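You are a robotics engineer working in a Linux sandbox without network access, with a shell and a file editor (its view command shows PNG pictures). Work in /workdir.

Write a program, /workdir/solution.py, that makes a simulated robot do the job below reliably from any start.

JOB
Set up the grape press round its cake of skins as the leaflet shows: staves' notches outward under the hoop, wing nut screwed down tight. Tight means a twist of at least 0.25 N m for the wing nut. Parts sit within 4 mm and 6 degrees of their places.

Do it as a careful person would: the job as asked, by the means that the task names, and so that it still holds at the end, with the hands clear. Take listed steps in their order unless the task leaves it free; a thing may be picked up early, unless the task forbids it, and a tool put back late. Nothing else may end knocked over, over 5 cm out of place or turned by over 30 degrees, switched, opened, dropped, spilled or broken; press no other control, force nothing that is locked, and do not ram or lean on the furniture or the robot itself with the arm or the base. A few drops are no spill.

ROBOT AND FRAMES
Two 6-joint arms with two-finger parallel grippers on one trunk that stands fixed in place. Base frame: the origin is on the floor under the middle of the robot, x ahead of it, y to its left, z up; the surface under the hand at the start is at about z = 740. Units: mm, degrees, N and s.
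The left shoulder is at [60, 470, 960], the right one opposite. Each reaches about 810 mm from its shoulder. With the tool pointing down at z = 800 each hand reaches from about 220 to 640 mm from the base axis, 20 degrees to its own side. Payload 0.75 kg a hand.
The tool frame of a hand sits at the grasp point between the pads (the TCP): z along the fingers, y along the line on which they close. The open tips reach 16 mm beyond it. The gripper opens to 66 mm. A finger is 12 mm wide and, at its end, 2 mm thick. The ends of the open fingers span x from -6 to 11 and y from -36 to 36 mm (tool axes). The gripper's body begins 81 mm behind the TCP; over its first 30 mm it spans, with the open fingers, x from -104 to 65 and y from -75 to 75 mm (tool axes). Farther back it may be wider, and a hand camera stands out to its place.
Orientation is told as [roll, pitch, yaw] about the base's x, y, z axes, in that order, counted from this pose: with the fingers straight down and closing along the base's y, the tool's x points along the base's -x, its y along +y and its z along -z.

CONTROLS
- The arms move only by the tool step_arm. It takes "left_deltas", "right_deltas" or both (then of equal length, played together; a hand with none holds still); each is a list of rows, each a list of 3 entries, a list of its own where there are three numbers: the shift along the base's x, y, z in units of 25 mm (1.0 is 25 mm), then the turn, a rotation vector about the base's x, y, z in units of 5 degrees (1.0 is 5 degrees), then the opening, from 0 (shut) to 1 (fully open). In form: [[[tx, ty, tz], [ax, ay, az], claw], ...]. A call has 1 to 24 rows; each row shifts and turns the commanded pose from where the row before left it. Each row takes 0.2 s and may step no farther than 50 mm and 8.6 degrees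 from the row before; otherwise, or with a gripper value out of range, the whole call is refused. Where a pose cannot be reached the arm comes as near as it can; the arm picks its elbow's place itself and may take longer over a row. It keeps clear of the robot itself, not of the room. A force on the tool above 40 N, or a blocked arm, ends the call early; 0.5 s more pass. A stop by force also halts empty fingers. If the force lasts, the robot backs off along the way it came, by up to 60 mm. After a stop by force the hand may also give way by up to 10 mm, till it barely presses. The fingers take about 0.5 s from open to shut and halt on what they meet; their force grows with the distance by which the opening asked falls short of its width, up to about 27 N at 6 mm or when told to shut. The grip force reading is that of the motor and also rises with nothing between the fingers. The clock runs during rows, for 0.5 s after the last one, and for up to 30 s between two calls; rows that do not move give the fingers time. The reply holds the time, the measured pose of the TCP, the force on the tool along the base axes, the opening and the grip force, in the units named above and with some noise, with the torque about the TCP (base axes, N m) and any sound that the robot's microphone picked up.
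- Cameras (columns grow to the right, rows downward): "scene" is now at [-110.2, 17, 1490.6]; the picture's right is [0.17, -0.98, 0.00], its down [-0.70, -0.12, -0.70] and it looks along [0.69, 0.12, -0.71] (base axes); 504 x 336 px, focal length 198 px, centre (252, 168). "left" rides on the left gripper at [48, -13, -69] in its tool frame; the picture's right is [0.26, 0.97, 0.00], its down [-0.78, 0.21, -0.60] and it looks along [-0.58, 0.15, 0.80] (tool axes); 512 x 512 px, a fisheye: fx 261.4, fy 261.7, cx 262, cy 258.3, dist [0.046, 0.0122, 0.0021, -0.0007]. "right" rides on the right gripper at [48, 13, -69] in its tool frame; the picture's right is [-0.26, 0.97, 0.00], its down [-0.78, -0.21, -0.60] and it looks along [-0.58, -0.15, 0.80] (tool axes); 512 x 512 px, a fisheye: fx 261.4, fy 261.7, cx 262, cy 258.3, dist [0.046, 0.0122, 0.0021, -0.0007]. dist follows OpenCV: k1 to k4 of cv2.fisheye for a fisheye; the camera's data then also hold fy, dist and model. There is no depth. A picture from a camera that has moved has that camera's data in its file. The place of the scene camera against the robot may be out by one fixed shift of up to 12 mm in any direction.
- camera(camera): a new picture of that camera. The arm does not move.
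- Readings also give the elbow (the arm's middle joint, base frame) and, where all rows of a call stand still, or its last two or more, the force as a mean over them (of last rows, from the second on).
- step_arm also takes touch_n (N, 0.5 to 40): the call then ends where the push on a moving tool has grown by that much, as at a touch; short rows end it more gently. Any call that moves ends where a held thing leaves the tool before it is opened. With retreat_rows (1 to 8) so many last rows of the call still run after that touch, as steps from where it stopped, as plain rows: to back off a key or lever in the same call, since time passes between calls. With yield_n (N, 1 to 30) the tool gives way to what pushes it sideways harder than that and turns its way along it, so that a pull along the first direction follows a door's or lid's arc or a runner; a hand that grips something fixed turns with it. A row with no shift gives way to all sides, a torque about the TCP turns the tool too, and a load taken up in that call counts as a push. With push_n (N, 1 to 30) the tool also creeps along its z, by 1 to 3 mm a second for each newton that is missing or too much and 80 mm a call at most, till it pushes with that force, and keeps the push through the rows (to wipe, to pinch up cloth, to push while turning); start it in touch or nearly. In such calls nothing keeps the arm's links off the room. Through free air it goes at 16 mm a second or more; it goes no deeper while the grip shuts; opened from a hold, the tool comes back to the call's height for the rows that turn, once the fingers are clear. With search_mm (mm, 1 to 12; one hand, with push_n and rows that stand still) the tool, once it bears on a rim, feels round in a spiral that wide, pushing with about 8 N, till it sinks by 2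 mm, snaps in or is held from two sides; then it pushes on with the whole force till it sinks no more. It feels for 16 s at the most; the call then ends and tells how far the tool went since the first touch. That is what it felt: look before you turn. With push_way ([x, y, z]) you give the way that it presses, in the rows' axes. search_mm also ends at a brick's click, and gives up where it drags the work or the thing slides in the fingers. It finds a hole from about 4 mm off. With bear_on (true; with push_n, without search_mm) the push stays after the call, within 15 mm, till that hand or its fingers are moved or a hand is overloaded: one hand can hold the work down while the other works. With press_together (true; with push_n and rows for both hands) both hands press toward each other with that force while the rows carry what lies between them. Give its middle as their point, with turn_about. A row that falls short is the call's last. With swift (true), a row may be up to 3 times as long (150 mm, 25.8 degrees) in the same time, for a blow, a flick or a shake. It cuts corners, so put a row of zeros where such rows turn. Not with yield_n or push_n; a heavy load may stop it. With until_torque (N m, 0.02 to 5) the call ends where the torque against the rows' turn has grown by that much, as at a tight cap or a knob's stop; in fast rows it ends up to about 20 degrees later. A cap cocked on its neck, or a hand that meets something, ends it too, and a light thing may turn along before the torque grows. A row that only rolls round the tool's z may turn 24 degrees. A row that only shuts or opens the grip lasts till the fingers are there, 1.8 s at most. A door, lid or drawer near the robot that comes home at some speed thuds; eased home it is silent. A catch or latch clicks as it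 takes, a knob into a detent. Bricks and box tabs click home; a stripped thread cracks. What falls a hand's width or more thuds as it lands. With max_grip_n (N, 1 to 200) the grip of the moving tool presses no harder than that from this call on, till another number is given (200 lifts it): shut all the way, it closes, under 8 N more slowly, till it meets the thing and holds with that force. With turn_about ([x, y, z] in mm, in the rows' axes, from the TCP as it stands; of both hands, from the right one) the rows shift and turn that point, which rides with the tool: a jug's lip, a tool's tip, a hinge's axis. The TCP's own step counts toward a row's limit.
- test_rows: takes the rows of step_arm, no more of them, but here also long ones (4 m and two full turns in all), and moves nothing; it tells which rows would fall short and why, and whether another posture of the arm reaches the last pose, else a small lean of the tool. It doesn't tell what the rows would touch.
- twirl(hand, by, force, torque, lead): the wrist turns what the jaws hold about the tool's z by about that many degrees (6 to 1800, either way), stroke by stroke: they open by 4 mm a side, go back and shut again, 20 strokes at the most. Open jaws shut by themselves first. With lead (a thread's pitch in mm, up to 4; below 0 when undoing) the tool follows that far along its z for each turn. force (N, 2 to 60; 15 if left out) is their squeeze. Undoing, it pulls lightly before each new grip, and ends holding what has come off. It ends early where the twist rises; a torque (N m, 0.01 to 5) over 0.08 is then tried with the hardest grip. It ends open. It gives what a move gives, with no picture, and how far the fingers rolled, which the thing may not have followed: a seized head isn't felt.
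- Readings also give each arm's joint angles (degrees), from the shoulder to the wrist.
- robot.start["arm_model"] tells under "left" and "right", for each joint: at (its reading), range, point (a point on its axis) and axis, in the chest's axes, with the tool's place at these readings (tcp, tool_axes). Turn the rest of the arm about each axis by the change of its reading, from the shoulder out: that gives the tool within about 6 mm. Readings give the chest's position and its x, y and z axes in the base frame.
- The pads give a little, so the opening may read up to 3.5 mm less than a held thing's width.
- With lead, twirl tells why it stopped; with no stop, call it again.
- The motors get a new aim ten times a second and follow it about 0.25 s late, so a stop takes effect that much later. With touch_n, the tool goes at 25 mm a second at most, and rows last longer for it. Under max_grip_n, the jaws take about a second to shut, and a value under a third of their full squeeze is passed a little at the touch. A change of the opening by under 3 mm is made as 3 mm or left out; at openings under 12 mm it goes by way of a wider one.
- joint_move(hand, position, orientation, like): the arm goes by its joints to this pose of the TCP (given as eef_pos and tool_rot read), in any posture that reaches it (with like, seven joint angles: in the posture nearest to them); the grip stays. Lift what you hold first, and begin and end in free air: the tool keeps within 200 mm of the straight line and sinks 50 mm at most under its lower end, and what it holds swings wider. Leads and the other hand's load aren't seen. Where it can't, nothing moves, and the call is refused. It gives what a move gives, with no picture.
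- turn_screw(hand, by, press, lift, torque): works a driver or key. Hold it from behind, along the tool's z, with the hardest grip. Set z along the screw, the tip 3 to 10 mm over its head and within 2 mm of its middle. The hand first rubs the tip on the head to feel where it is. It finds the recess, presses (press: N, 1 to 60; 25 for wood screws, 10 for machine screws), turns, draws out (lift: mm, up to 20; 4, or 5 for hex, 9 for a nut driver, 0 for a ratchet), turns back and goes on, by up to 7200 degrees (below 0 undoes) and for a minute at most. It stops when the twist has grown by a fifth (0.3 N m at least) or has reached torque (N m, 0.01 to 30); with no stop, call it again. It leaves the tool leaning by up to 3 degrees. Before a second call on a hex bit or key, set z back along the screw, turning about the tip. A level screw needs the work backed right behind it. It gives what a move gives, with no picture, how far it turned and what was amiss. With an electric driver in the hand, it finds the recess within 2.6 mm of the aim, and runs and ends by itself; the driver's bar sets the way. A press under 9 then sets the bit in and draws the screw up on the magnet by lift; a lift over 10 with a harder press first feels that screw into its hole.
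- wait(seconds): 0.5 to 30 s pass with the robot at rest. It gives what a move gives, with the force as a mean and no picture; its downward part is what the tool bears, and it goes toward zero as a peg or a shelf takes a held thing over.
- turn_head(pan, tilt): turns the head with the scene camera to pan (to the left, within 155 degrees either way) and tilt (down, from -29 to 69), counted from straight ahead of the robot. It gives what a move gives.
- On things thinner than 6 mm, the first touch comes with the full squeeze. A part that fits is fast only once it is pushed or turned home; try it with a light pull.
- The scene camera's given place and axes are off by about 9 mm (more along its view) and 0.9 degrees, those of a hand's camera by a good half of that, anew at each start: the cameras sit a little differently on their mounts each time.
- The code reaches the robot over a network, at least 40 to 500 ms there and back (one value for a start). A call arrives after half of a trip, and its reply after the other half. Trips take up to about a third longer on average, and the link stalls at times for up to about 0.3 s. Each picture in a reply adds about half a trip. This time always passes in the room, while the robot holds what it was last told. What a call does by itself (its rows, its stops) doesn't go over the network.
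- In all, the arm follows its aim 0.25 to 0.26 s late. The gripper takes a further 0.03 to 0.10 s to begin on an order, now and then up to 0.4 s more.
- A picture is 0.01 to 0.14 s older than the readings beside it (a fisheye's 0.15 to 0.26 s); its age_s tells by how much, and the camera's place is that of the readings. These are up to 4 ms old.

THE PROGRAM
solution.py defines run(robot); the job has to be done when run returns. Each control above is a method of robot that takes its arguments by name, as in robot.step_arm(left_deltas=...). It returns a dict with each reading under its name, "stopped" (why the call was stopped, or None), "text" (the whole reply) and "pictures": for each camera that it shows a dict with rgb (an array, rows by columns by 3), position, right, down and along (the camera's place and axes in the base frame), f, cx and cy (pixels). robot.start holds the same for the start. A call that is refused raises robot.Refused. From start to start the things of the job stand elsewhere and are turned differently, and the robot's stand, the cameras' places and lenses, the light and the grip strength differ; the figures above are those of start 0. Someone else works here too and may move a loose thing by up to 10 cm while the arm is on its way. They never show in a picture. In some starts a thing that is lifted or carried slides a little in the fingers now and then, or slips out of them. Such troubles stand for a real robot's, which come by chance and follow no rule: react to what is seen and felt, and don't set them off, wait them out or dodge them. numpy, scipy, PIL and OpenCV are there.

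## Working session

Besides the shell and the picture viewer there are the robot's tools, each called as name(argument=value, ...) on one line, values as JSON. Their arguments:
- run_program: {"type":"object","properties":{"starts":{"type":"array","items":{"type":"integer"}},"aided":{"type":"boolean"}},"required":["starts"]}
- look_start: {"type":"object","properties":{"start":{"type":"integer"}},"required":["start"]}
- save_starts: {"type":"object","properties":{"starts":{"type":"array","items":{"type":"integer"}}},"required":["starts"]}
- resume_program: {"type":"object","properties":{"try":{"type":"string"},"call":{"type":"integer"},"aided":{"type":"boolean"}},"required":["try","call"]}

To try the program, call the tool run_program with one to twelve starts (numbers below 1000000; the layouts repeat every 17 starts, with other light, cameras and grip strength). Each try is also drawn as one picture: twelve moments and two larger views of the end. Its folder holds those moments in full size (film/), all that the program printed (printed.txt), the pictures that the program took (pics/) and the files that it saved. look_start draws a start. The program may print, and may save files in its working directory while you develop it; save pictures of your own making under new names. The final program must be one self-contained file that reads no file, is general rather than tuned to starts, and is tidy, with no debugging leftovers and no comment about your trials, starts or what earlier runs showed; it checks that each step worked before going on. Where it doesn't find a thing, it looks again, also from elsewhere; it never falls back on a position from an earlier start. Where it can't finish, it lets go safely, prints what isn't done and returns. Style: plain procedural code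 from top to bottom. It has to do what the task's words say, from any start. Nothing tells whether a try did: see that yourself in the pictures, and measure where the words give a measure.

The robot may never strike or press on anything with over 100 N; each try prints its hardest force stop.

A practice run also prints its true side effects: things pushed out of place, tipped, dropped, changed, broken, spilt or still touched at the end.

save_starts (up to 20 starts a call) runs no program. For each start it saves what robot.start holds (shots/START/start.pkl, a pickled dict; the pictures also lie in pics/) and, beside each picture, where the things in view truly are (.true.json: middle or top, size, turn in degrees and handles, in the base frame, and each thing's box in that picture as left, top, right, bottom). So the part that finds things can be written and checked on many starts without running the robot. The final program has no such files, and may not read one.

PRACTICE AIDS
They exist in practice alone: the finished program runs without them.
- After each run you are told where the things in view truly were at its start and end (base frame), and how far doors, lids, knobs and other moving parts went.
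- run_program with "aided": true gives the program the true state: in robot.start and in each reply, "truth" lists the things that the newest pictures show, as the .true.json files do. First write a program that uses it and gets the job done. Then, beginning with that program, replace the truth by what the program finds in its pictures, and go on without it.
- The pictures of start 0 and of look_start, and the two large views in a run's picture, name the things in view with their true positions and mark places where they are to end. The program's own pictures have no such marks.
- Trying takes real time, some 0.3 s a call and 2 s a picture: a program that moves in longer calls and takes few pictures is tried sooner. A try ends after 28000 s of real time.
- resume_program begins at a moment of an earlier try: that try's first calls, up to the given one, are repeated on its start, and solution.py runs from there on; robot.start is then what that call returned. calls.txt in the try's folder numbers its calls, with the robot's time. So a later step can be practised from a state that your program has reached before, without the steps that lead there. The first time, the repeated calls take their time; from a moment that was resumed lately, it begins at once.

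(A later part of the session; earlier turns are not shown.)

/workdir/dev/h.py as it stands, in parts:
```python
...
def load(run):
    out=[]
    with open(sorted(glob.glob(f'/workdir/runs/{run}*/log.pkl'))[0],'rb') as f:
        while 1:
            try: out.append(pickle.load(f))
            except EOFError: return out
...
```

```bash
cd /workdir; cat src/e_motion.py src/f_clear.py src/g_plan.py
```

```text
# ------------------------------------------------------------------ moving

OPEN = 66.0
FRICTION = np.array([0.12, 0.72, 0.4, 0.15, 0.15, 0.15])
JITTER = np.array([0.1, 0.15, 0.22, 0.35, 0.25, 0.4])


def read_pose(reply, side):
    roll, pitch, yaw = reply[side + "_tool_rot"]
    return pose(reply[side + "_eef_pos"], (0, 0, yaw)) @ spin(y=pitch) @ spin(x=roll) @ spin(y=180)


def take_readings(reply):
    for arm in world.arms:
        arm.read = joints_for(arm, read_pose(reply, arm.side))
        arm.width = reply[arm.side + "_grip_width"]


def new_arm(side, start):
    """An arm at its start. Its lag is how far the joints rest from their command."""
    sign = -1 if side == "left" else 1
    tool, shot = read_pose(start, side), start["pictures"][side]
    lens = np.eye(4)
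    lens[:3] = np.transpose([shot["right"], shot["down"], shot["along"], shot["position"]])
    arm = SimpleNamespace(
        side=side, shoulder=np.array([60, -470 * sign, 960.0]),
        signs=np.array([sign, 1, 1, sign, 1, sign]), offsets=np.zeros(6), play=np.zeros(6),
        at=new_unknowns(OFFSET_SPREAD), play_at=new_unknowns(PLAY_SPREAD), way=np.zeros(6),
        command=pointing(tool[:3, 3] + 7 * UP, 0), opening=OPEN, white=None, held=None,
        adrift=False, knows_press=False)
    arm.read = arm.read_at_picture = joints_for(arm, tool)
    arm.lag, arm.friction = arm.read - joints_for(arm, arm.command), FRICTION
    arm.lag_cov = np.array([np.diag([1, (friction / 4) ** 2]) for friction in FRICTION])
    arm.camera = new_thing(None, nudge(gap(inv(tool) @ lens)), arm, MOUNT_SPREAD)
    return arm


def row_to(arm, command):
    shift = command[:3, 3] - arm.command[:3, 3]
    turn = gap(command @ inv(arm.command))[3:]
    count = int(max(norm(shift) / 48, norm(turn) / 8.4)) + 1
    arm.command = command
    return [[(shift / count / 25).tolist(), (turn / count / 5).tolist(), arm.opening / OPEN]] * count


def send(arm, rows, **options):
    """Plays rows on one arm and tells why they were stopped, if they were."""
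    for first in range(0, len(rows), 24):
        reply = world.robot.step_arm(**{arm.side + "_deltas": rows[first:first + 24]}, **options)
        take_readings(reply)
        world.reply = reply
        if reply["stopped"] or arm.side + " hand out of reach" in reply["text"]:
            arm.command, arm.adrift = tool_at(arm, arm.read - arm.lag), True
            arm.way = np.zeros(6)
            return reply["stopped"] or "out of reach"
    return None


def learn_lag(arm, trail, shift):
    """Improves each joint's lag and friction from how far it trails its command."""
    surprise = trail - arm.lag + arm.friction * arm.way
    telling = (shift * arm.way > 0.15) | (surprise * arm.way < 0) | (np.abs(surprise) > 2 * arm.friction)
    slope = np.c_[np.ones(6), -arm.way]
    spread = np.einsum("jab,jb->ja", arm.lag_cov, slope)
    gain = telling[:, None] * spread / ((slope * spread).sum(1) + JITTER ** 2)[:, None]
    arm.lag, arm.friction = arm.lag + gain[:, 0] * surprise, arm.friction + gain[:, 1] * surprise
    arm.lag_cov = arm.lag_cov - gain[:, :, None] * spread[:, None]


def follow(arm, path, free=True, **options):
    """Leads the arm through true joint angles, allowing for its joints' sag and friction."""
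    before = last = arm.read
    command, rows = joints_for(arm, arm.command), []
    for q in path:
        aim = q - arm.offsets - arm.play
        moving = np.abs(aim - last) > 0.06
        arm.way = np.where(moving, np.sign(aim - last), arm.way)
        command = np.where(moving, aim - arm.lag + arm.friction * arm.way, command)
        last = np.where(moving, aim, last)
        rows += row_to(arm, tool_at(arm, command))
    stopped = send(arm, rows + row_to(arm, arm.command), **options)
    shift = arm.read - before
    arm.lag_cov[:, 0, 0] += (0.012 * norm(shift)) ** 2 + (JITTER / 4) ** 2
    if free and not stopped:
        if arm.adrift and norm(shift) > 3:
            command = arm.read - arm.lag + arm.friction * arm.way
            arm.command, arm.adrift = tool_at(arm, command), False
        learn_lag(arm, arm.read - command, shift)
    return stopped


def straight(arm, A, B, pace):
    """Joint angles along the straight way from A to B, a pace apart."""
    far = max(norm(B[:3, 3] - A[:3, 3]) / pace, norm(gap(inv(A) @ B)[3:]) / min(7, pace / 3))
    return [joints_for(arm, between(A, B, share)) for share in np.linspace(0, 1, int(far) + 2)[1:]]


def glide(arm, goal, pace=12, **options):
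    return follow(arm, straight(arm, where(arm), goal, pace), **options)


def settle(arm, goal, slack=1.0, point=(0, 0, 0), tries=6):
    """Goes to a pose near by, and corrects until the point of the tool is within the slack."""
    for _ in range(tries):
        here = where(arm)
        off = norm(apply(goal, point) - apply(here, point))
        if off < slack and norm(gap(inv(here) @ goal)[3:]) < max(0.7, slack / 2):
            return True
        if glide(arm, goal):
            return False
    return False


def set_opening(arm, opening, **options):
    arm.opening = float(np.clip(opening, 0, OPEN))
    return send(arm, row_to(arm, arm.command) * 3, **options)


# ------------------------------------------------------------------ keeping clear

FAR = 30.0
FINGER_POINTS = np.vstack([skin(fingertips(0)[0], 5)] + [skin(s, 10) for s in finger_roots(0)[:2]])
BODY_POINTS = np.vstack([skin(solid, 16) for solid in HAND_BODY])


def hand_points(opening):
    finger = FINGER_POINTS + [0, opening / 2, 0]
    return np.vstack([finger, finger * [1, -1, 1], BODY_POINTS])


def scene_without(*left_out):
    """The kinds and poses of the things that are not in a hand."""
    return [(thing.kind, where(thing)) for thing in world.things
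            if not is_arm(thing.parent) and not any(thing is other for other in left_out)]


def distance_to(sort, points):
    distance = np.full(len(points), FAR)
    for solid in sort.solids:
        apart = outside(solid, points)
        if sort is HOOP and solid.holes:
            hole = solid.holes[0]
            apart = np.maximum(apart, (hole.offsets - points @ hole.normals.T)[:, :-2].min(1))
        distance = np.minimum(distance, apart)
    return distance


def clearance(points, tools, scene, floor=0.0):
    """How far points of the tool keep from the scene at each pose; those behind count less."""
    placed = points @ tools[:, :3, :3].transpose(0, 2, 1) + tools[:, None, :3, 3]
    worth = 1 / np.clip(1 + (10 - points[:, 2]) / 50, 1, 2.5)
    low, high = placed.min(1), placed.max(1)
    room = np.minimum(((placed[..., 2] - TABLE) * worth).min(1) + floor, FAR / 2.5)
    for sort, T in scene + [(PLATFORM, np.eye(4))]:
        cloud = apply(T, sort.cloud)
        a, b = cloud.min(0) - FAR, cloud.max(0) + FAR
        rows = np.flatnonzero(((high > a) & (low < b)).all(1) & (room > 0))
        i, j = np.nonzero(((placed[rows] > a) & (placed[rows] < b)).all(2))
        np.minimum.at(room, rows[i], distance_to(sort, apply(inv(T), placed[rows[i], j])) * worth[j])
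    return room


def forearm_clear(arm, tools):
    """Whether the forearm keeps off the spindle at these tool poses."""
    swivel, lift = np.moveaxis(np.radians(joints_for(arm, tools) * arm.signs)[..., :2], -1, 0)
    lift = lift + np.arctan2(UPPER_ARM[0], UPPER_ARM[2])
    elbow = norm(UPPER_ARM) * np.stack(
        [np.sin(lift) * np.cos(swivel), np.sin(lift) * np.sin(swivel), np.cos(lift)], -1)
    along = wrist_of(arm, tools) - elbow
    top = apply(where(world.base), (0, 0, SPINDLE_TOP)) - arm.shoulder - elbow
    share = np.clip((top * along).sum(-1, keepdims=True) / FOREARM ** 2, 0, 1)
    return norm(top - share * along, axis=-1) > 55


def strain(arm, tools):
    """A cost that grows toward the limits of the arm and is endless beyond them."""
    q = joints_for(arm, tools) - arm.offsets
    spare = np.minimum(q - JOINT_LOW, JOINT_HIGH - q)
    reach = norm(wrist_of(arm, tools), axis=-1)
    cost = np.square(np.maximum(1 - spare / 25, 0)).sum(-1) * 2 + np.maximum(reach / 60 - 8.7, 0) ** 2
    return np.where((spare.min(-1) > 3) & (reach < REACH - 5) & forearm_clear(arm, tools), cost, np.inf)


def carried_points(arm):
    points = hand_points(arm.width)
    if arm.held is None:
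        return points
    return np.vstack([points, apply(arm.held.frame, arm.held.kind.marks)])


def joint_steps(corners, pace=4.0):
    """Joint angles from corner to corner, slower at both ends."""
    corners = np.array(corners)
    run = np.r_[0, np.cumsum(np.abs(np.diff(corners, axis=0) * [2, 2, 1.5, 1, 1, 0.6]).max(1))]
    share = np.linspace(0, 1, int(run[-1] / pace / 1.3) + 3)[1:]
    share -= 0.6 * np.sin(2 * np.pi * share) / (2 * np.pi)
    return np.transpose([np.interp(share * run[-1], run, column) for column in corners.T])


def detour(arm, T):
    """Joint angles for some pose above T and nearer to the shoulder."""
    while True:
        inward = (arm.shoulder - T[:3, 3]) * [1, 1, 0] * world.dice.uniform(0, 0.3)
        shift = inward + world.dice.normal(0, 25, 3) + world.dice.uniform(30, 190) * UP
        via = moved(T, shift) @ pose(turn=world.dice.normal(0, 8, 3))
        if reachable(arm, via) or world.dice.random() < 0.02:
            return np.clip(joints_for(arm, via), JOINT_LOW + arm.offsets, JOINT_HIGH + arm.offsets)


def route(arm, goal):
    """The shortest of many ways to the goal that keeps well clear of everything."""
    here, start, end = where(arm), true_joints(arm), joints_for(arm, goal)
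    points, scene = carried_points(arm), scene_without()
    ways = [[start, end]]
    for _ in range(30):
        first, last = detour(arm, here), detour(arm, goal)
        ways += [[start, first, end], [start, last, end], [start, first, last, end]]
    ends = np.array([here, goal])
    given = clearance(points, ends, scene)
    best, best_spare = None, -3.0
    for steps in sorted(map(joint_steps, ways), key=len):
        tools = np.array([tool_at(arm, q) for q in steps])
        away = norm(tools[:, None, :3, 3] - ends[:, :3, 3], axis=2)
        needed = np.minimum((given - 1 + away / 12).min(1), FAR / 2.5 - 0.1)
        spare = (clearance(points, tools, scene) - needed).min()
        if spare > best_spare and forearm_clear(arm, tools).all():
            best, best_spare = steps, spare
        if best_spare >= 0:
            break
    return best


def travel(arm, goal):
    """Takes the arm to a pose by a clear way, and tells whether it got there."""
    steps = route(arm, goal)
    return steps is not None and not follow(arm, steps)


def park(arm):
    spot = pointing((250, np.sign(arm.shoulder[1]) * 440, 1090), 0)
    return norm((where(arm) - spot)[:3, 3]) < 40 or travel(arm, spot)


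# ------------------------------------------------------------------ choosing grips

PAD = np.array([3.0, 0.0, 10.5])
HOVER = 45.0


def grips(sites, azimuth, width, most_lean=60, cost=0.0, step=10):
    """Grips with level jaws at these sites, leaning about the line on which they close."""
    return [SimpleNamespace(tool=pointing(site, azimuth + flip, lean) @ pose(-PAD), width=width,
                            cost=cost + (lean / 45) ** 2 + (lean < -5) * 0.5 + off)
            for site, off in sites for flip in (0, 180)
            for lean in range(-most_lean, most_lean + 1, step)]


STAVE.grips = (
    grips([((-2.5, y, 89), abs(y) / 25) for y in (-8, 0, 8)], 90, 7)
    + grips([((0, 0, 70), 1)], 90, 12, 130, cost=2)
    + grips([((-2.5, 0, 88), 0), ((-3, 0, 70), 0.5), ((3, 0, 70), 0.5)], 0, 38, 130, cost=1))
HOOP.grips = grips([((80, 0, 11), 0)], 0, 13.4)
BOARD.grips = grips([((26, y, 25), abs(y) / 30) for y in (-24, -12, 0, 12, 24)], 90, 14)
BLOCK.grips = grips([((x, 0, 12), (x / 30) ** 2) for x in (-32, -22, -12, 0, 12, 22, 32)], 0, 24)
PLATE.grips = grips([((0, 0, 15.5), 0)], 0, 34, 50, step=5)
NUT.grips = grips([((0, 0, 11), 0)], 0, 32.2, 50, step=5)


def turned(sort, T, angle):
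    """The pose T, turned about the upright through the thing's middle."""
    axis = pose(apply(T, sort.middle))
    return axis @ spin(z=angle) @ inv(axis) @ T


def grip_strain(frame, choices, lift):
    """For each arm and grip, the cost of holding a thing at this frame and above it."""
    tools = frame @ np.array([grip.tool for grip in choices])
    return np.array([np.maximum(strain(arm, tools), strain(arm, raised(tools, lift)))
                     for arm in world.arms])


def grip_costs(sort, frame, choices, scene, play, lift=HOVER, own=None):
    """The same, with a cost for nearness to other things when the jaws have this play."""
    cost = grip_strain(frame, choices, lift)
    tools = frame @ np.array([grip.tool for grip in choices])
    widths = np.array([grip.width for grip in choices])
    own = [(sort, frame if own is None else own)]
    for width in set(widths):
        points = hand_points(min(width + play, OPEN))
        which = np.flatnonzero((widths == width) & np.isfinite(cost).any(0))
        room = np.where(clearance(points, tools[which], own) > 0.8, FAR, 0)
        for height in (0, 14, 30, HOVER):
            left = room > 1.5
            room[left] = np.minimum(room[left], clearance(
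                points, raised(tools[which[left]], height), scene, floor=8))
        cost[:, which] += np.where(room > 1.5, 8 / np.maximum(room, 1), np.inf)
    return cost


def pick_options(thing):
    """For each arm and grip, the least cost of taking the thing, and the turn that gives it."""
    sort, T = thing.kind, where(thing)
    turns = {0: 0}
    if sort is PLATE:
        turns = dict.fromkeys(range(0, 360, 15), 0)
    elif sort is HOOP:
        turns[180] = 0
    elif T[2, 2] > 0.9 and T[2, 3] < TABLE + 2.5:
        turns.update({-15: 1.5, 15: 1.5, -30: 4, 30: 4})
    scene = scene_without(thing)
    costs = np.array([extra + grip_costs(sort, turned(sort, T, angle), sort.grips, scene,
                                         22 + abs(angle) * (extra > 0) / 2, own=T)
                      for angle, extra in turns.items()])
    return costs.min(0) + [grip.cost for grip in sort.grips], np.array(list(turns))[costs.argmin(0)]


def resting_spots(sort, scene):
    """Free places on the table where a thing could be set down, at several yaws."""
    grid = np.mgrid[world.table_edge + 55:620:30, -330:331:30].reshape(2, -1).T
    clouds = np.vstack([apply(T, other.cloud[::6]) for other, T in scene])
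    clouds = clouds[clouds[:, 2] < TABLE + 130, :2]
    room = np.array([norm(clouds - spot, axis=1).min() for spot in grid])
    spread = norm((sort.cloud - sort.middle)[:, :2], axis=1).max()
    level = moved(sort.rests[0], -sort.middle * [1, 1, 0])
    return [pose((*spot, TABLE), (0, 0, yaw)) @ level
            for spot in grid[room > spread + 14] for yaw in range(0, 360, 20)]


def best_stopover(sort, choices, before, after, scene):
    """Where to set a thing down, so that it can be taken again in a grip that suits its seat."""
    first = np.flatnonzero(np.isfinite(before).any(0))
    second = np.flatnonzero(np.isfinite(after).any(0))
    if not len(first) or not len(second):
        return None
    before, given = before[:, first], [choices[i] for i in first]
    after = after[:, second] + [sort.grips[i].cost for i in second]
    wanted = [sort.grips[i] for i in second]
    spots = resting_spots(sort, scene)
    hopes = [(before + grip_strain(spot, given, HOVER)).min()
             + (after + grip_strain(spot, wanted, HOVER)).min() for spot in spots]
    best = SimpleNamespace(cost=np.inf)
    for tried, index in enumerate(np.argsort(hopes)):
        if hopes[index] + 1.3 >= best.cost or (tried > 25 and best.cost < np.inf) or tried > 300:
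            break
        down = before + grip_costs(sort, spots[index], given, scene, 14)
        cost = down.min() + (after + grip_costs(sort, spots[index], wanted, scene, 22)).min()
        if cost < best.cost:
            side, grip = np.unravel_index(down.argmin(), down.shape)
            best = SimpleNamespace(cost=cost, side=side, grip=first[grip], spot=spots[index])
    return best if best.cost < np.inf else None


def seat_costs(sort, seats, choices, leaving=None):
    """For each seat, arm and grip, the cost of bringing a thing there."""
    base, scene = where(world.base), scene_without(leaving)
    return np.array([grip_costs(sort, base @ seat, choices, scene, 4, sort.lift) for seat in seats])


def plan_move(sort, seats):
    """Which loose thing of this kind to take, and how, to fill one of these seats."""
    after = seat_costs(sort, seats, sort.grips).min(0)
    plans = []
    for thing in things_of(sort):
        if thing.parent is None:
            before, turns = pick_options(thing)
            side, grip = np.unravel_index((before + after).argmin(), before.shape)
            plans.append(SimpleNamespace(thing=thing, before=before, turns=turns, spot=None,
                                         cost=(before + after).min(), side=side, grip=grip))
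    if min((plan.cost for plan in plans), default=0) > 11:
        for plan in sorted(plans, key=lambda plan: plan.before.min())[:2]:
            stop = best_stopover(sort, sort.grips, plan.before, after, scene_without(plan.thing))
            if stop and stop.cost + 5 < plan.cost:
                plan.cost, plan.side, plan.grip, plan.spot = stop.cost + 5, stop.side, stop.grip, stop.spot
    best = min(plans, key=lambda plan: plan.cost, default=None)
    if best is None or best.cost == np.inf:
        return None
    best.turn = best.turns[best.side, best.grip]
    best.arm, best.grip = world.arms[best.side], sort.grips[best.grip]
    return best


# ------------------------------------------------------------------ where the parts belong

STAVE_SEATS = [spin(z=45 * k) @ pose((SLOT_RADIUS, 0, SLOT_FLOOR)) for k in range(8)]
HOOP_SEAT = pose((0, 0, SLOT_FLOOR + 79), (0, 0, 90))
BOARD_SEATS = [pose((0, 0, CAKE_TOP), (0, 0, yaw)) for yaw in (90, -90)]
BLOCK_SEATS = [pose((x, 0, CAKE_TOP + 35), (0, 0, 90)) for x in (21.5, -21.5)]
PLATE_SEAT = pose((0, 0, CAKE_TOP + 59))
NUT_SEAT = pose((0, 0, SPINDLE_TOP - 3))
STAVE.lift, HOOP.lift, BOARD.lift, BLOCK.lift, PLATE.lift, NUT.lift = 40, 112, 50, 30, 58, 20


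def all_turns(seat, step):
    return [seat @ spin(z=yaw) for yaw in range(0, 360, step)]
```

```bash
cd /workdir; cat src/h_look.py src/i_handle.py src/z_run.py dev/rec.py dev/t4.py dev/t3.py dev/t1.py dev/pl.py dev/h.py dev/pv.py dev/build.py
```

```text
# ------------------------------------------------------------------ looking about

# Hand poses for the first look round, high over the table: place, azimuth, lean.
FIRST_VIEWS = [((330, 250, 1060), -45, 10), ((250, 200, 1010), -80, 0), ((450, 280, 1030), -65, 20),
               ((330, 130, 1060), -10, 15), ((300, 380, 1040), 0, 15)]
CELLS = np.mgrid[200:780:35, -620:621:35, TABLE + 15:TABLE + 16].reshape(3, -1).T


def visible(arm, tool, points, farthest, leaving=None):
    """Which of the points the arm's camera would see well from this tool pose."""
    to_camera = inv(tool @ arm.camera.frame)
    local = apply(to_camera, points)
    distance = norm(local, axis=1)
    scene = [(fingertips(arm.width) + finger_roots(arm.width), inv(arm.camera.frame))]
    scene += [(thing.kind.solids, to_camera @ where(thing))
              for thing in world.things if thing is not leaving]
    unhidden = cast(scene, local / distance[:, None])[0] > distance - 15
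    return unhidden & (local[:, 2] > 0.65 * distance) & (distance < farthest)


def find_press(pic):
    """Follows the press base in the picture, and looks for it anew if it is not there."""
    base = world.base
    if base.sightings and (in_sight(pic, base, 600) < 0.2 or track(pic, base)):
        return True
    if pic.arm.knows_press:
        loosen(base, [4, 4, 0, 0, 0, 3])
        if track(pic, base) or in_sight(pic, base, 600) < 0.4:
            return True
        loosen(base, [50, 50, 0, 0, 0, 10])
    return find_base(pic)


def look_round(arm):
    """Takes a picture and brings everything that it shows up to date."""
    pic = take_picture(arm)
    if find_press(pic):
        take_stock(pic)
        world.unseen &= ~visible(arm, where(arm), CELLS, 380)
    return pic


def clear_the_way(arm):
    return all(park(other) for other in world.arms if other is not arm)


def look_at(points, thing=None, arms=None):
    """Takes a free hand's camera to where it sees most of the points, and looks."""
    middle, scene, views = points.mean(0), scene_without(), []
    for arm in arms or [arm for arm in world.arms if arm.held is None]:
        azimuths = heading(middle - arm.shoulder) + world.dice.uniform(-70, 70, 120)
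        tools = np.array([
            pointing(middle, azimuth, world.dice.uniform(0, 60), world.dice.normal(0, 15))
            @ pose((0, 0, -world.dice.uniform(90, 260))) @ pose(turn=world.dice.normal(0, 10, 3))
            for azimuth in azimuths])
        tools = tools[strain(arm, tools) < 1.5]
        if len(tools):
            for tool in tools[clearance(hand_points(OPEN), tools, scene) > 11.9][:25]:
                share = visible(arm, tool, points, 400, thing).mean()
                bother = norm(tool[:3, 3] - middle) + 0.15 * norm((tool - where(arm))[:3, 3])
                views.append((bother / 600 - share, arm, tool))
    for _, arm, tool in sorted(views, key=lambda view: view[0])[:3]:
        if clear_the_way(arm) and not set_opening(arm, OPEN) and travel(arm, tool):
            return look_round(arm)
    return None


def look_at_thing(thing):
    return look_at(apply(where(thing), thing.kind.cloud[::len(thing.kind.cloud) // 25]), thing)


def missing_kinds():
    return [sort for sort, count in STOCK if sort.grips and len(things_of(sort)) < count]


def doubtful_things():
    return [thing for thing in world.things if thing.kind.grips and thing.parent is None
            and (thing.sightings < 2 or (thing.kind is STAVE and thing.facing < SURE_OF_FACING))]


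def complete_stock():
    """Looks closer at doubtful things and at unseen parts of the table, until all are found."""
    for _ in range(16):
        doubtful = [thing for thing in doubtful_things() if thing.visits < 2]
        if doubtful:
            doubtful[0].visits += 1
            look_at_thing(doubtful[0])
        elif missing_kinds():
            open_table = (CELLS[:, 0] > world.table_edge) & np.array(
                [min(norm(cell - arm.shoulder) for arm in world.arms) < 790 for cell in CELLS])
            for leaflet in things_of(LEAFLET):
                open_table &= apply(inv(where(leaflet)), CELLS)[:, 0] < 0
            if (world.unseen & open_table).sum() < 12:
                world.unseen[:] = True
            cells = CELLS[world.unseen & open_table]
            near = norm(cells[:, None] - cells, axis=2) < 110
            group = near[(near.sum(1) * world.dice.uniform(0.7, 1, len(cells))).argmax()]
            look_at(cells[group])
        else:
            break
    return not missing_kinds()


def first_look():
    """Calibrates both hands against the press, and finds the parts."""
    for arm in world.arms:
        clear_the_way(arm)
        side, found = np.sign(arm.shoulder[1]), 0
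        for place, azimuth, lean in FIRST_VIEWS:
            tool = pointing(np.array(place) * [1, side, 1], azimuth * side, lean)
            follow(arm, joint_steps([true_joints(arm), joints_for(arm, tool)]))
            if found >= 2:
                look_round(arm)
                continue
            pic = take_picture(arm)
            if not found:
                calibrate_mount(pic)
            found += (found and track(pic, world.base)) or find_base(pic)
        arm.knows_press = found > 0
    return all(arm.knows_press for arm in world.arms) and complete_stock()


# ------------------------------------------------------------------ taking and setting down

def look_closely(arm, thing):
    """Measures a loose thing anew, and tells whether it is still about where it was."""
    before = where(thing)
    pic = take_picture(arm)
    find_press(pic)
    for spread in ([2, 2, 0.3, 0.2, 0.2, 2], [7, 7, 0.3, 0.2, 0.2, 8]):
        loosen(thing, spread)
        if track(pic, thing):
            change = gap(inv(before) @ where(thing))
            return norm(change[:3]) < 12 and norm(change[3:]) < 15
    world.things.remove(thing)
    world.unseen[:] = True
    return False


def pick(plan):
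    """Takes a thing as planned, and tells whether it is in the hand."""
    arm, thing, grip = plan.arm, plan.thing, plan.grip

    def goal(height):
        return raised(turned(thing.kind, where(thing), plan.turn) @ grip.tool, height)

    clear_the_way(arm)
    set_opening(arm, OPEN)
    if not travel(arm, goal(HOVER + 15)):
        return False
    if not look_closely(arm, thing):
        return False
    set_opening(arm, grip.width + 22 + abs(plan.turn) * (thing.kind not in (PLATE, HOOP)) / 2)
    settle(arm, goal(25), 2.5, PAD)
    if not look_closely(arm, thing):
        return False
    settle(arm, goal(4), 2, PAD)
    track(take_picture(arm), thing)
    settle(arm, goal(0), 1.2, PAD)
    miss = gap(inv(where(arm)) @ goal(0)) * [1, 0, 1, 0, 1, 0]
    set_opening(arm, 0)
    set_opening(arm, 0)
    put(thing, where(arm) @ nudge(miss) @ inv(grip.tool), arm, [1.5, 1.5, 1.5, 2.5, 2.5, 2.5])
    arm.held, arm.grip = thing, grip
    glide(arm, raised(where(arm), HOVER), 8)
    return True


def see_held(arm, slip=1.0):
    """Measures the held thing and the press in one picture."""
    pic = take_picture(arm)
    loosen(world.base, [0.3, 0.3, 0, 0, 0, 0.2])
    loosen(arm.held, slip * np.array([0.3, 0.3, 0.3, 0.4, 0.4, 0.4]))
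    return track(pic, arm.held) & find_press(pic)


def tool_for(arm, place):
    """The tool pose that puts the held thing at this place of the press."""
    return where(world.base) @ place @ inv(arm.held.frame)


def error_from(arm, place):
    return gap(inv(where(world.base) @ place) @ where(arm.held))


def align(arm, place, slack):
    """Brings the held thing to a place of the press, by sight."""
    for _ in range(5):
        settle(arm, tool_for(arm, place), slack, arm.held.frame[:3, 3], tries=4)
        if not see_held(arm):
            return False
        error = error_from(arm, place)
        if norm(error[:2]) < slack and abs(error[2]) < 2 * slack and norm(error[3:]) < 1 + slack / 2:
            break
    return True


def let_go(arm, parent, play=10):
    thing = arm.held
    put(thing, where(thing), parent, [2, 2, 2, 2, 2, 2])
    set_opening(arm, arm.grip.width + play)
    arm.held = None
    return thing


def begin(robot):
    world.robot, world.cov, world.things = robot, np.zeros((0, 0)), []
    world.edge_votes, world.table_edge = 0, TABLE_AREA[0]
    world.unseen = np.ones(len(CELLS), bool)
    world.dice = np.random.default_rng(0)
    world.arms = [new_arm(side, robot.start) for side in ("left", "right")]
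    take_readings(robot.start)
    world.base = new_thing(BASE, pose((450, 0, TABLE)), None, [150, 150, 0.3, 0.1, 0.1, 20])
    world.things.append(world.base)


import pickle,time,io,sys
np.set_printoptions(precision=1,suppress=True,linewidth=170)
KINDS={k.name:k for k in (BASE,STAVE,HOOP,BOARD,BLOCK,PLATE,NUT,RACK,LEAFLET,JUG)}
NAMES={'press base':BASE,'oak stave':STAVE,'iron hoop':HOOP,'half board':BOARD,'dark block':BLOCK,'pressure plate':PLATE,'wing nut':NUT,'stave holder':RACK}
def dump_world():
    f=io.BytesIO();p=pickle.Pickler(f);ids={id(k):n for n,k in KINDS.items()};p.persistent_id=lambda o:ids.get(id(o))
    p.dump({k:v for k,v in vars(world).items() if k not in('robot','reply')});return f.getvalue()
def load_world(b):
    u=pickle.Unpickler(io.BytesIO(b));u.persistent_load=KINDS.get;vars(world).update(u.load())
class Recorder:
    def __init__(s,robot): s.r=robot;s.start=s.last=robot.start;s.Refused=robot.Refused;s.f=open('log.pkl','wb');s.n=s.t=0;s.truth=robot.start.get('truth');s.put('start',{},robot.start)
    def put(s,*e): pickle.dump(e,s.f);s.f.flush()
    def __getattr__(s,name):
        def call(**k):
            if s.n and hasattr(world,'arms'): s.put('world',{'n':s.n},dump_world() if s.prev=='camera' or name=='camera' else None)
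            r=getattr(s.r,name)(**k);s.n+=1;s.prev=name;s.last=r if 'time' in r else s.last;s.t=s.last.get('time',0);s.truth=r.get('truth',s.truth)
            q=dict(r)
            if name!='camera': q['pictures']={}
            s.put(name,k,q);return r
        return call
def save(tag): open(f'ck_{tag}.pkl','wb').write(pickle.dumps((world.robot.n,dump_world())));say('checkpoint',tag)
def resume(robot,path):
    n,b=pickle.load(open('/workdir/runs/'+path,'rb'));load_world(b);world.robot=Recorder(robot);world.robot.n=n;world.robot.prev=None
    for a in world.arms:
        if not hasattr(a,'friction'): a.friction=FRICTION;a.lag_cov=np.array([np.diag([.1,(f/4)**2]) for f in FRICTION])
def say(*a): print(f"[{world.robot.n} {world.robot.t:.0f}s]",*a,flush=True)
def force(arm): return np.array(world.robot.last[arm.side+'_contact_force'])
def truth_of(thing):
    c=[t for t in world.robot.truth or [] if NAMES.get(t['name']) is thing.kind];b=[t for t in world.robot.truth or [] if t['name']=='press base']
    if not c or not b: return None
    t=min(c,key=lambda t:norm(middle_of(thing)-t['centre']));return 'true-base',np.array(t['centre'])-b[0]['centre'][:2]-0 if 0 else np.array(t['centre'])-[*b[0]['centre'][:2],TABLE],t['yaw'],t['tilt'],'est',middle_of(thing)-where(world.base)[:3,3]
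def compare(truth,things=None):
    out=[];free=list(things or world.things)
    for t in truth:
        k=NAMES.get(t['name']);c=[a for a in free if a.kind is k]
        a=min(c,key=lambda a:norm(middle_of(a)-t['centre']),default=None)
        if a is None or norm(middle_of(a)-t['centre'])>40: out.append(f"MISS {t['name']} {t['centre']}");continue
        free.remove(a);d=middle_of(a)-t['centre'];y=wrap(heading(where(a)[:3,0])-t['yaw'],k.turns) if k is not PLATE else 0
        out.append(f"{k.name[:2]}({d[0]:.0f},{d[1]:.0f},{y:.0f})"+("L" if where(a)[2,2]<.9 else "")+("?" if a.sightings<2 else "")+(f"f{a.facing:.0f}" if k is STAVE else ''))
    return ' '.join(out+[f"{'EXTRA ' if a.kind in NAMES.values() and a.kind is not RACK else ''}{a.kind.name[:4]}{where(a)[:2,3].round()}#{a.sightings}" for a in free])
def cornered(seat,side,share,out,along,height):
    corner=pose((6,19*side,0))
    return seat@pose((out,along*side,height))@corner@spin(x=-6*side*share,y=4*share)@inv(corner)
def lead(arm,places,pace,**o):
    tools=[where(arm)]+[tool_for(arm,p) for p in places]
    return follow(arm,[q for A,B in zip(tools,tools[1:]) for q in straight(arm,A,B,pace)],free=False,**o)
def run(robot):
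    resume(robot,'017_start19/ck_s1.pkl');arm=world.arms[0];seat0=STAVE_SEATS[1];g0=arm.held.frame
    for side,dx,dy in [(1,0,0),(-1,0,0),(1,1.5,0),(1,-1.5,0),(1,0,1.5),(1,0,-1.5),(-1,1.5,0),(-1,-1.5,0),(-1,0,1.5),(-1,0,-1.5),(1,-1,-1),(-1,1,-1)]:
        seat=seat0@pose((dx,dy,0));P=lambda *a:cornered(seat,side,*a)
        ok=align(arm,P(1,-2,-6,22),1.8);out=[]
        for part in ([P(1,-2,-6,13),P(1,4,-6,11.5),P(1,-1,-5,11)],[P(1,1,3,10)],[P(0,0,2,6),P(0,0,0,2)]):
            lead(arm,part,1.5);out+=[apply(inv(where(world.base)@seat0)@where(arm.held),(6,19*side,0))-(6,19*side,0),force(arm)]
        ok2=see_held(arm,3);say(side,dx,dy,int(ok),int(ok2),*out[::2],'F',np.abs(out[1::2]).max(0),error_from(arm,seat0)[:3],gap(inv(g0)@arm.held.frame)[3].round(1))
        glide(arm,raised(where(arm),26-error_from(arm,seat0)[2]),3);see_held(arm,3)
    say(arm.friction*100)
def run(robot):
    resume(robot,'015_start19/ck_a.pkl')
    for k in (0,1,2):
        seat=STAVE_SEATS[k];p=plan_move(STAVE,[seat]);arm=p.arm;say(k,arm.side,p.turn,p.spot,p.cost,p.grip.width)
        if not pick(p): say('pick failed');continue
        say(arm.width,see_held(arm),gap(arm.held.frame@p.grip.tool))
        def rep(tag):
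            f=force(arm);pre=error_from(arm,seat);ok=see_held(arm,2);say(tag,ok,pre[:3],error_from(arm,seat),f,gap(arm.held.frame@p.grip.tool)[[0,2,4]])
        travel(arm,tool_for(arm,seat@pose((20,0,40))));rep('out')
        align(arm,seat@pose((3,0,26)),1.5);rep('near')
        align(arm,raised(seat,19),0.5);rep('above');save(f's{k}')
        for h in (15,12,9,4,0):
            glide(arm,tool_for(arm,raised(seat,h)),free=False);rep(h)
        st=let_go(arm,world.base,10);glide(arm,raised(where(arm),40));pic=take_picture(arm);say(track(pic,st),gap(inv(seat)@st.frame),truth_of(st))
def run(robot):
    begin(Recorder(robot));tr=robot.start['truth']
    say(first_look(),compare(tr));save('a')
    p=plan_move(NUT,all_turns(NUT_SEAT,20));say(p.arm.side,p.turn,p.spot,p.cost)
    say(pick(p),p.arm.width);arm=p.arm;say(see_held(arm),truth_of(arm.held))
    seats=all_turns(NUT_SEAT,20);g=SimpleNamespace(tool=inv(arm.held.frame),width=32.2,cost=0)
    seat=seats[seat_costs(NUT,seats,[g])[:,p.side,0].argmin()];world.seat=seat
    say(travel(arm,tool_for(arm,raised(seat,25))),see_held(arm),error_from(arm,seat))
    say(align(arm,raised(seat,7),0.8),error_from(arm,seat),truth_of(arm.held));save('b')
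from h import *
L0=load('012_start17')[0][2]
def setup(n,shift=(0,0,0)):
    truth,edge,B,found=pickle.load(open(f'tmp/lay{n}.pkl','rb'));begin(SimpleNamespace(start=L0));world.table_edge=edge
    for t in truth:
        k=NAMES.get(t['name'])
        if k is BASE: world.base.frame=pose((*t['centre'][:2],TABLE),(0,0,wrap(t['yaw'],90)));continue
        if k is None or k is RACK: continue
        R=spin(z=t['yaw'])@(spin(y=-90) if t['centre'][2]<750 and k is STAVE else np.eye(4))
        T=pose(t['centre'])@R@pose(-k.middle);T[2,3]=round(T[2,3]) if k is STAVE else TABLE
        world.things.append(new_thing(k,T))
    for name,T in found:
        if name in ('leaflet','rack','jug'): world.things.append(new_thing(KINDS[name],T))
    world.base.frame=moved(world.base.frame,shift)
def desc(g): return f"{g.width:.0f}/{np.degrees(np.arccos(-g.tool[2,2])):.0f}"
def fill(sort,seats):
    out=''
    for _ in range(3):
        p=plan_move(sort,seats)
        if p is None:
            a=seat_costs(sort,seats,sort.grips).min()
            return out+('NOSEAT' if a==np.inf else 'NOPICK')
        out+=f"{p.arm.side[0]}{desc(p.grip)}"+(f"t{p.turn}" if p.turn and sort is not PLATE else '')
        if p.spot is None:
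            c=seat_costs(sort,seats,[p.grip])[:,p.side,0];p.thing.frame,p.thing.parent=seats[c.argmin()],world.base
            return out+f"={p.cost:.0f}"
        p.thing.frame=p.spot;out+='>'
    return out+'LOOP'
if __name__=='__main__':
  for n in map(int,sys.argv[1:]):
    setup(n);t0=time.time()
    o=[f"{k}:"+fill(STAVE,[STAVE_SEATS[k]]) for k in (0,1,7,2,6,3,5,4)]
    o+=['|',fill(HOOP,all_turns(HOOP_SEAT,180))]+['|']+[fill(BOARD,[s]) for s in BOARD_SEATS]+['|']+[fill(BLOCK,all_turns(s,180)) for s in BLOCK_SEATS]+['|',fill(PLATE,all_turns(PLATE_SEAT,20)),fill(NUT,all_turns(NUT_SEAT,20))]
    print(n,where(world.base)[:2,3],' '.join(o),f"{time.time()-t0:.0f}s",flush=True)
"""offline harness: from h import *; sol = the solution's namespace"""
import os; os.environ['OPENBLAS_NUM_THREADS']='1'
import sys,pickle,time,glob; sys.path.insert(0,'/workdir/dev')
import build
open(f'/workdir/tmp/sol{os.getpid()}','w').write(build.source(['/workdir/dev/rec.py']));os.replace(f'/workdir/tmp/sol{os.getpid()}','/workdir/tmp/sol.py');sys.path.insert(0,'/workdir/tmp')
from sol import *
import sol
cv2.setNumThreads(1)
def load(run):
    out=[]
    with open(sorted(glob.glob(f'/workdir/runs/{run}*/log.pkl'))[0],'rb') as f:
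        while 1:
            try: out.append(pickle.load(f))
            except EOFError: return out
def drawn(pic,things=None,size=512,box=None):
    im=(255*(pic.smooth[:,:,::-1]/255.)**0.65).astype('u1')
    c,h=(np.array([256,256.]),256) if box is None else box
    s=size/(2*h);M=np.array([[s,0,size/2-s*c[0]],[0,s,size/2-s*c[1]]]);im=cv2.warpAffine(im,M,(size,size),flags=cv2.INTER_CUBIC if s>1 else cv2.INTER_AREA)
    for t in world.things if things is None else things:
        T=where(t);r=outline(pic,t.kind.solids,inv(where(pic.camera))@T,occluders(pic,t.kind,T,t),4 if s<2 else 2.5)
        for u in r.uv@M[:,:2].T+M[:,2]: cv2.circle(im,(int(round(u[0])),int(round(u[1]))),0 if s<3 else 1,(0,255,0),-1)
    return im[::-1,::-1].copy()
def sheet(ims,c,name='/workdir/tmp/a.png'):
    ims=list(ims)
    while len(ims)%c: ims.append(ims[0]*0)
    cv2.imwrite(name,np.vstack([np.hstack(ims[i:i+c]) for i in range(0,len(ims),c)]))
def pictures(run,after=True):
    """yields (call number, pic) with the world as it was just after (or before) that picture was used"""
    L=load(run)
    for i,(name,k,r) in enumerate(L):
        if name=='camera' and L[i-1][0]=='world':
            n=L[i-1][1]['n']+1;b=L[i+1][2] if after and i+1<len(L) and L[i+1][2] else L[i-1][2]
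            def get(b=b,r=r,k=k,pre=L[i-1][2]):
                load_world(pre);reads=[(a.read,a.width) for a in world.arms];load_world(b)
                for a,(rd,w) in zip(world.arms,reads): a.read,a.width=rd,w
                arm=world.arms[k['camera']=='right'];world.robot=SimpleNamespace(camera=lambda camera:r,truth=r.get('truth'),n=n,last=r)
                keep=sol.fade_play
                if b is not pre: sol.fade_play=lambda arm:None
                pic=take_picture(arm);sol.fade_play=keep;return pic
            yield n,get
"""pv.py run first last [zoom half-size] [cols] [size]: pictures of these calls with the estimates"""
from h import *
a=sys.argv;lo,hi=int(a[2]),int(a[3]);z=int(a[4]) if len(a)>4 else 256;c=int(a[5]) if len(a)>5 else 4;size=int(a[6]) if len(a)>6 else 1400//c;ims=[]
for n,get in pictures(a[1]):
    if lo<=n<=hi:
        pic=get();h=pic.arm.held
        im=drawn(pic,[] if 'raw' in a else None,size,None if z==256 else (pixel(pic,apply(inv(where(pic.camera)),middle_of(h) if h else apply(where(pic.arm),PAD))),z));cv2.putText(im,str(n),(3,14),0,.5,(255,255,0));ims.append(im)
sheet(ims,min(c,len(ims)))
"""python3 dev/build.py [extra.py ...]: joins src/*.py (+ dev extras) into solution.py"""
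import glob,sys
def source(extras=()):
    return ''.join(open(f).read() for f in sorted(glob.glob('/workdir/src/*.py'))+list(extras))
if __name__=='__main__':
    head="import os; os.environ['OPENBLAS_NUM_THREADS']='1'\n" if sys.argv[1:] else ''
    open('/workdir/solution.py','w').write(head+source(sys.argv[1:]))
```

View /workdir/start0/pics/000_scene.png

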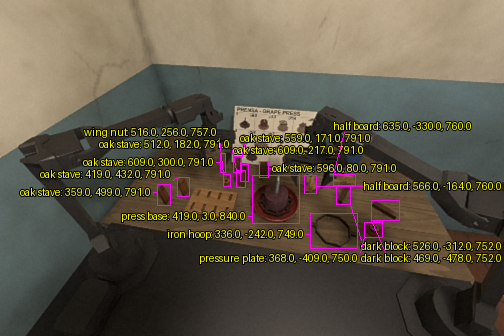

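```bash
cd /workdir; ls runs runs/020* runs/017_start19 | head -80; ls pics | head -30; cat runs/020*/printed.txt | tail -20; python3 - <<'E'
import json
d=json.load(open('shots/19/pics/'+sorted(__import__('os').listdir('shots/19/pics'))[2])) if __import__('os').path.exists('shots/19/pics') else None
print(str(d)[:1500])
E
```

```text
runs:
002_start1
003_start15
004_start15
005_start15
006_start4
006_start9
007_start15
008_start15
009_start15
010_start15
011_start15
012_start17
012_start18
012_start19
012_start20
012_start21
012_start22
013_start23
013_start24
013_start25
013_start26
013_start27
013_start28
013_start29
013_start30
013_start31
013_start32
013_start33
014_start19
015_start19
016_start19
017_start19
018_start19
019_start19
020_start19
x007a
x007b

runs/017_start19:
calls.txt
ck_s0.pkl
ck_s1.pkl
ck_s2.pkl
film
film.png
log.pkl
pics
printed.txt
solution.py

runs/020_start19:
calls.txt
film
film.png
log.pkl
pics
printed.txt
solution.py
[125 233s] 1 0 0 1 1 [ 0.9 -7.9 12.9] [-0.3 -0.4 11.4] [ 0.1 -1.   3.2] F [5.5 6.5 2.3] [ 0.2 -1.5  3.7] -0.3
[134 248s] -1 0 0 1 1 [-0.1  2.8 13.3] [ 0.3 -2.  10.9] [-0.2 -0.8  3.2] F [6.5 6.1 1. ] [-0.2 -0.3  2.1] 1.2
[142 263s] 1 1.5 0 1 1 [ 1.2 -5.9 12.7] [ 1.1  1.1 11.6] [0.9 0.8 2.1] F [4.6 6.9 2.5] [ 0.2 -1.1  2.7] -0.5
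[152 279s] 1 -1.5 0 1 1 [ 0.1 -6.7 12.7] [ 0.2  1.  11.8] [-0.6 -6.2 15.5] F [ 4.9  6.8 10.7] [-0.1 -1.6 16.3] 2.9
[160 293s] 1 0 1.5 1 1 [ 0.9 -3.7 12.7] [ 0.5  2.5 12.5] [ 0.2 -7.1 15.2] F [ 5.   6.6 12.5] [ 0.5 -1.8 15.9] 6.3
[168 308s] 1 0 -1.5 0 1 [-1.6 -9.4 15.4] [ 0.2 -1.6 13.8] [ 0.2 -2.2  3.6] F [5.3 5.4 6.8] [-0.2 -0.5  2.8] 8.0
[177 323s] -1 1.5 0 1 1 [ 0.4  3.3 12.6] [ 0.2 -2.5  9.2] [-0.3 -1.4  4.6] F [5.5 4.9 2.4] [ 0.3 -0.1  3.9] 9.4
[185 338s] -1 -1.5 0 1 1 [-0.4  3.1 12.9] [-0.7 -1.4  9.7] [-0.8 -1.2  3.2] F [4.7 6.2 1.5] [-0.2 -0.3  2.1] 9.4
[193 352s] -1 0 1.5 1 1 [ 0.4  4.1 13. ] [ 0.5 -0.9  8.9] [-0.  -1.3  4.6] F [4.9 5.7 2.7] [-0.4  0.4  3.4] 10.4
[201 366s] -1 0 -1.5 1 1 [ 0.5  2.5 12.5] [ 0.7 -2.6  8.7] [ 0.6 -3.2  4.5] F [4.8 4.6 1.8] [ 0.4 -2.2  4.3] 10.6
[212 384s] 1 -1 -1 0 1 [-0.1 -7.7 13.6] [ 0.4  1.8 13.4] [-1.8 -9.4 15.5] F [ 3.6  5.4 11.7] [-0.5 -9.3 16.3] 10.9
[224 400s] -1 1 -1 1 1 [-0.   2.8 12.6] [ 0.1 -3.  10. ] [ 0.5 -3.4  4.6] F [4.8 5.2 2. ] [ 0.4 -1.1  4. ] 12.1
[226 403s] [12.2 80.7 43.6 17.6 17.1 16.3]
None
```

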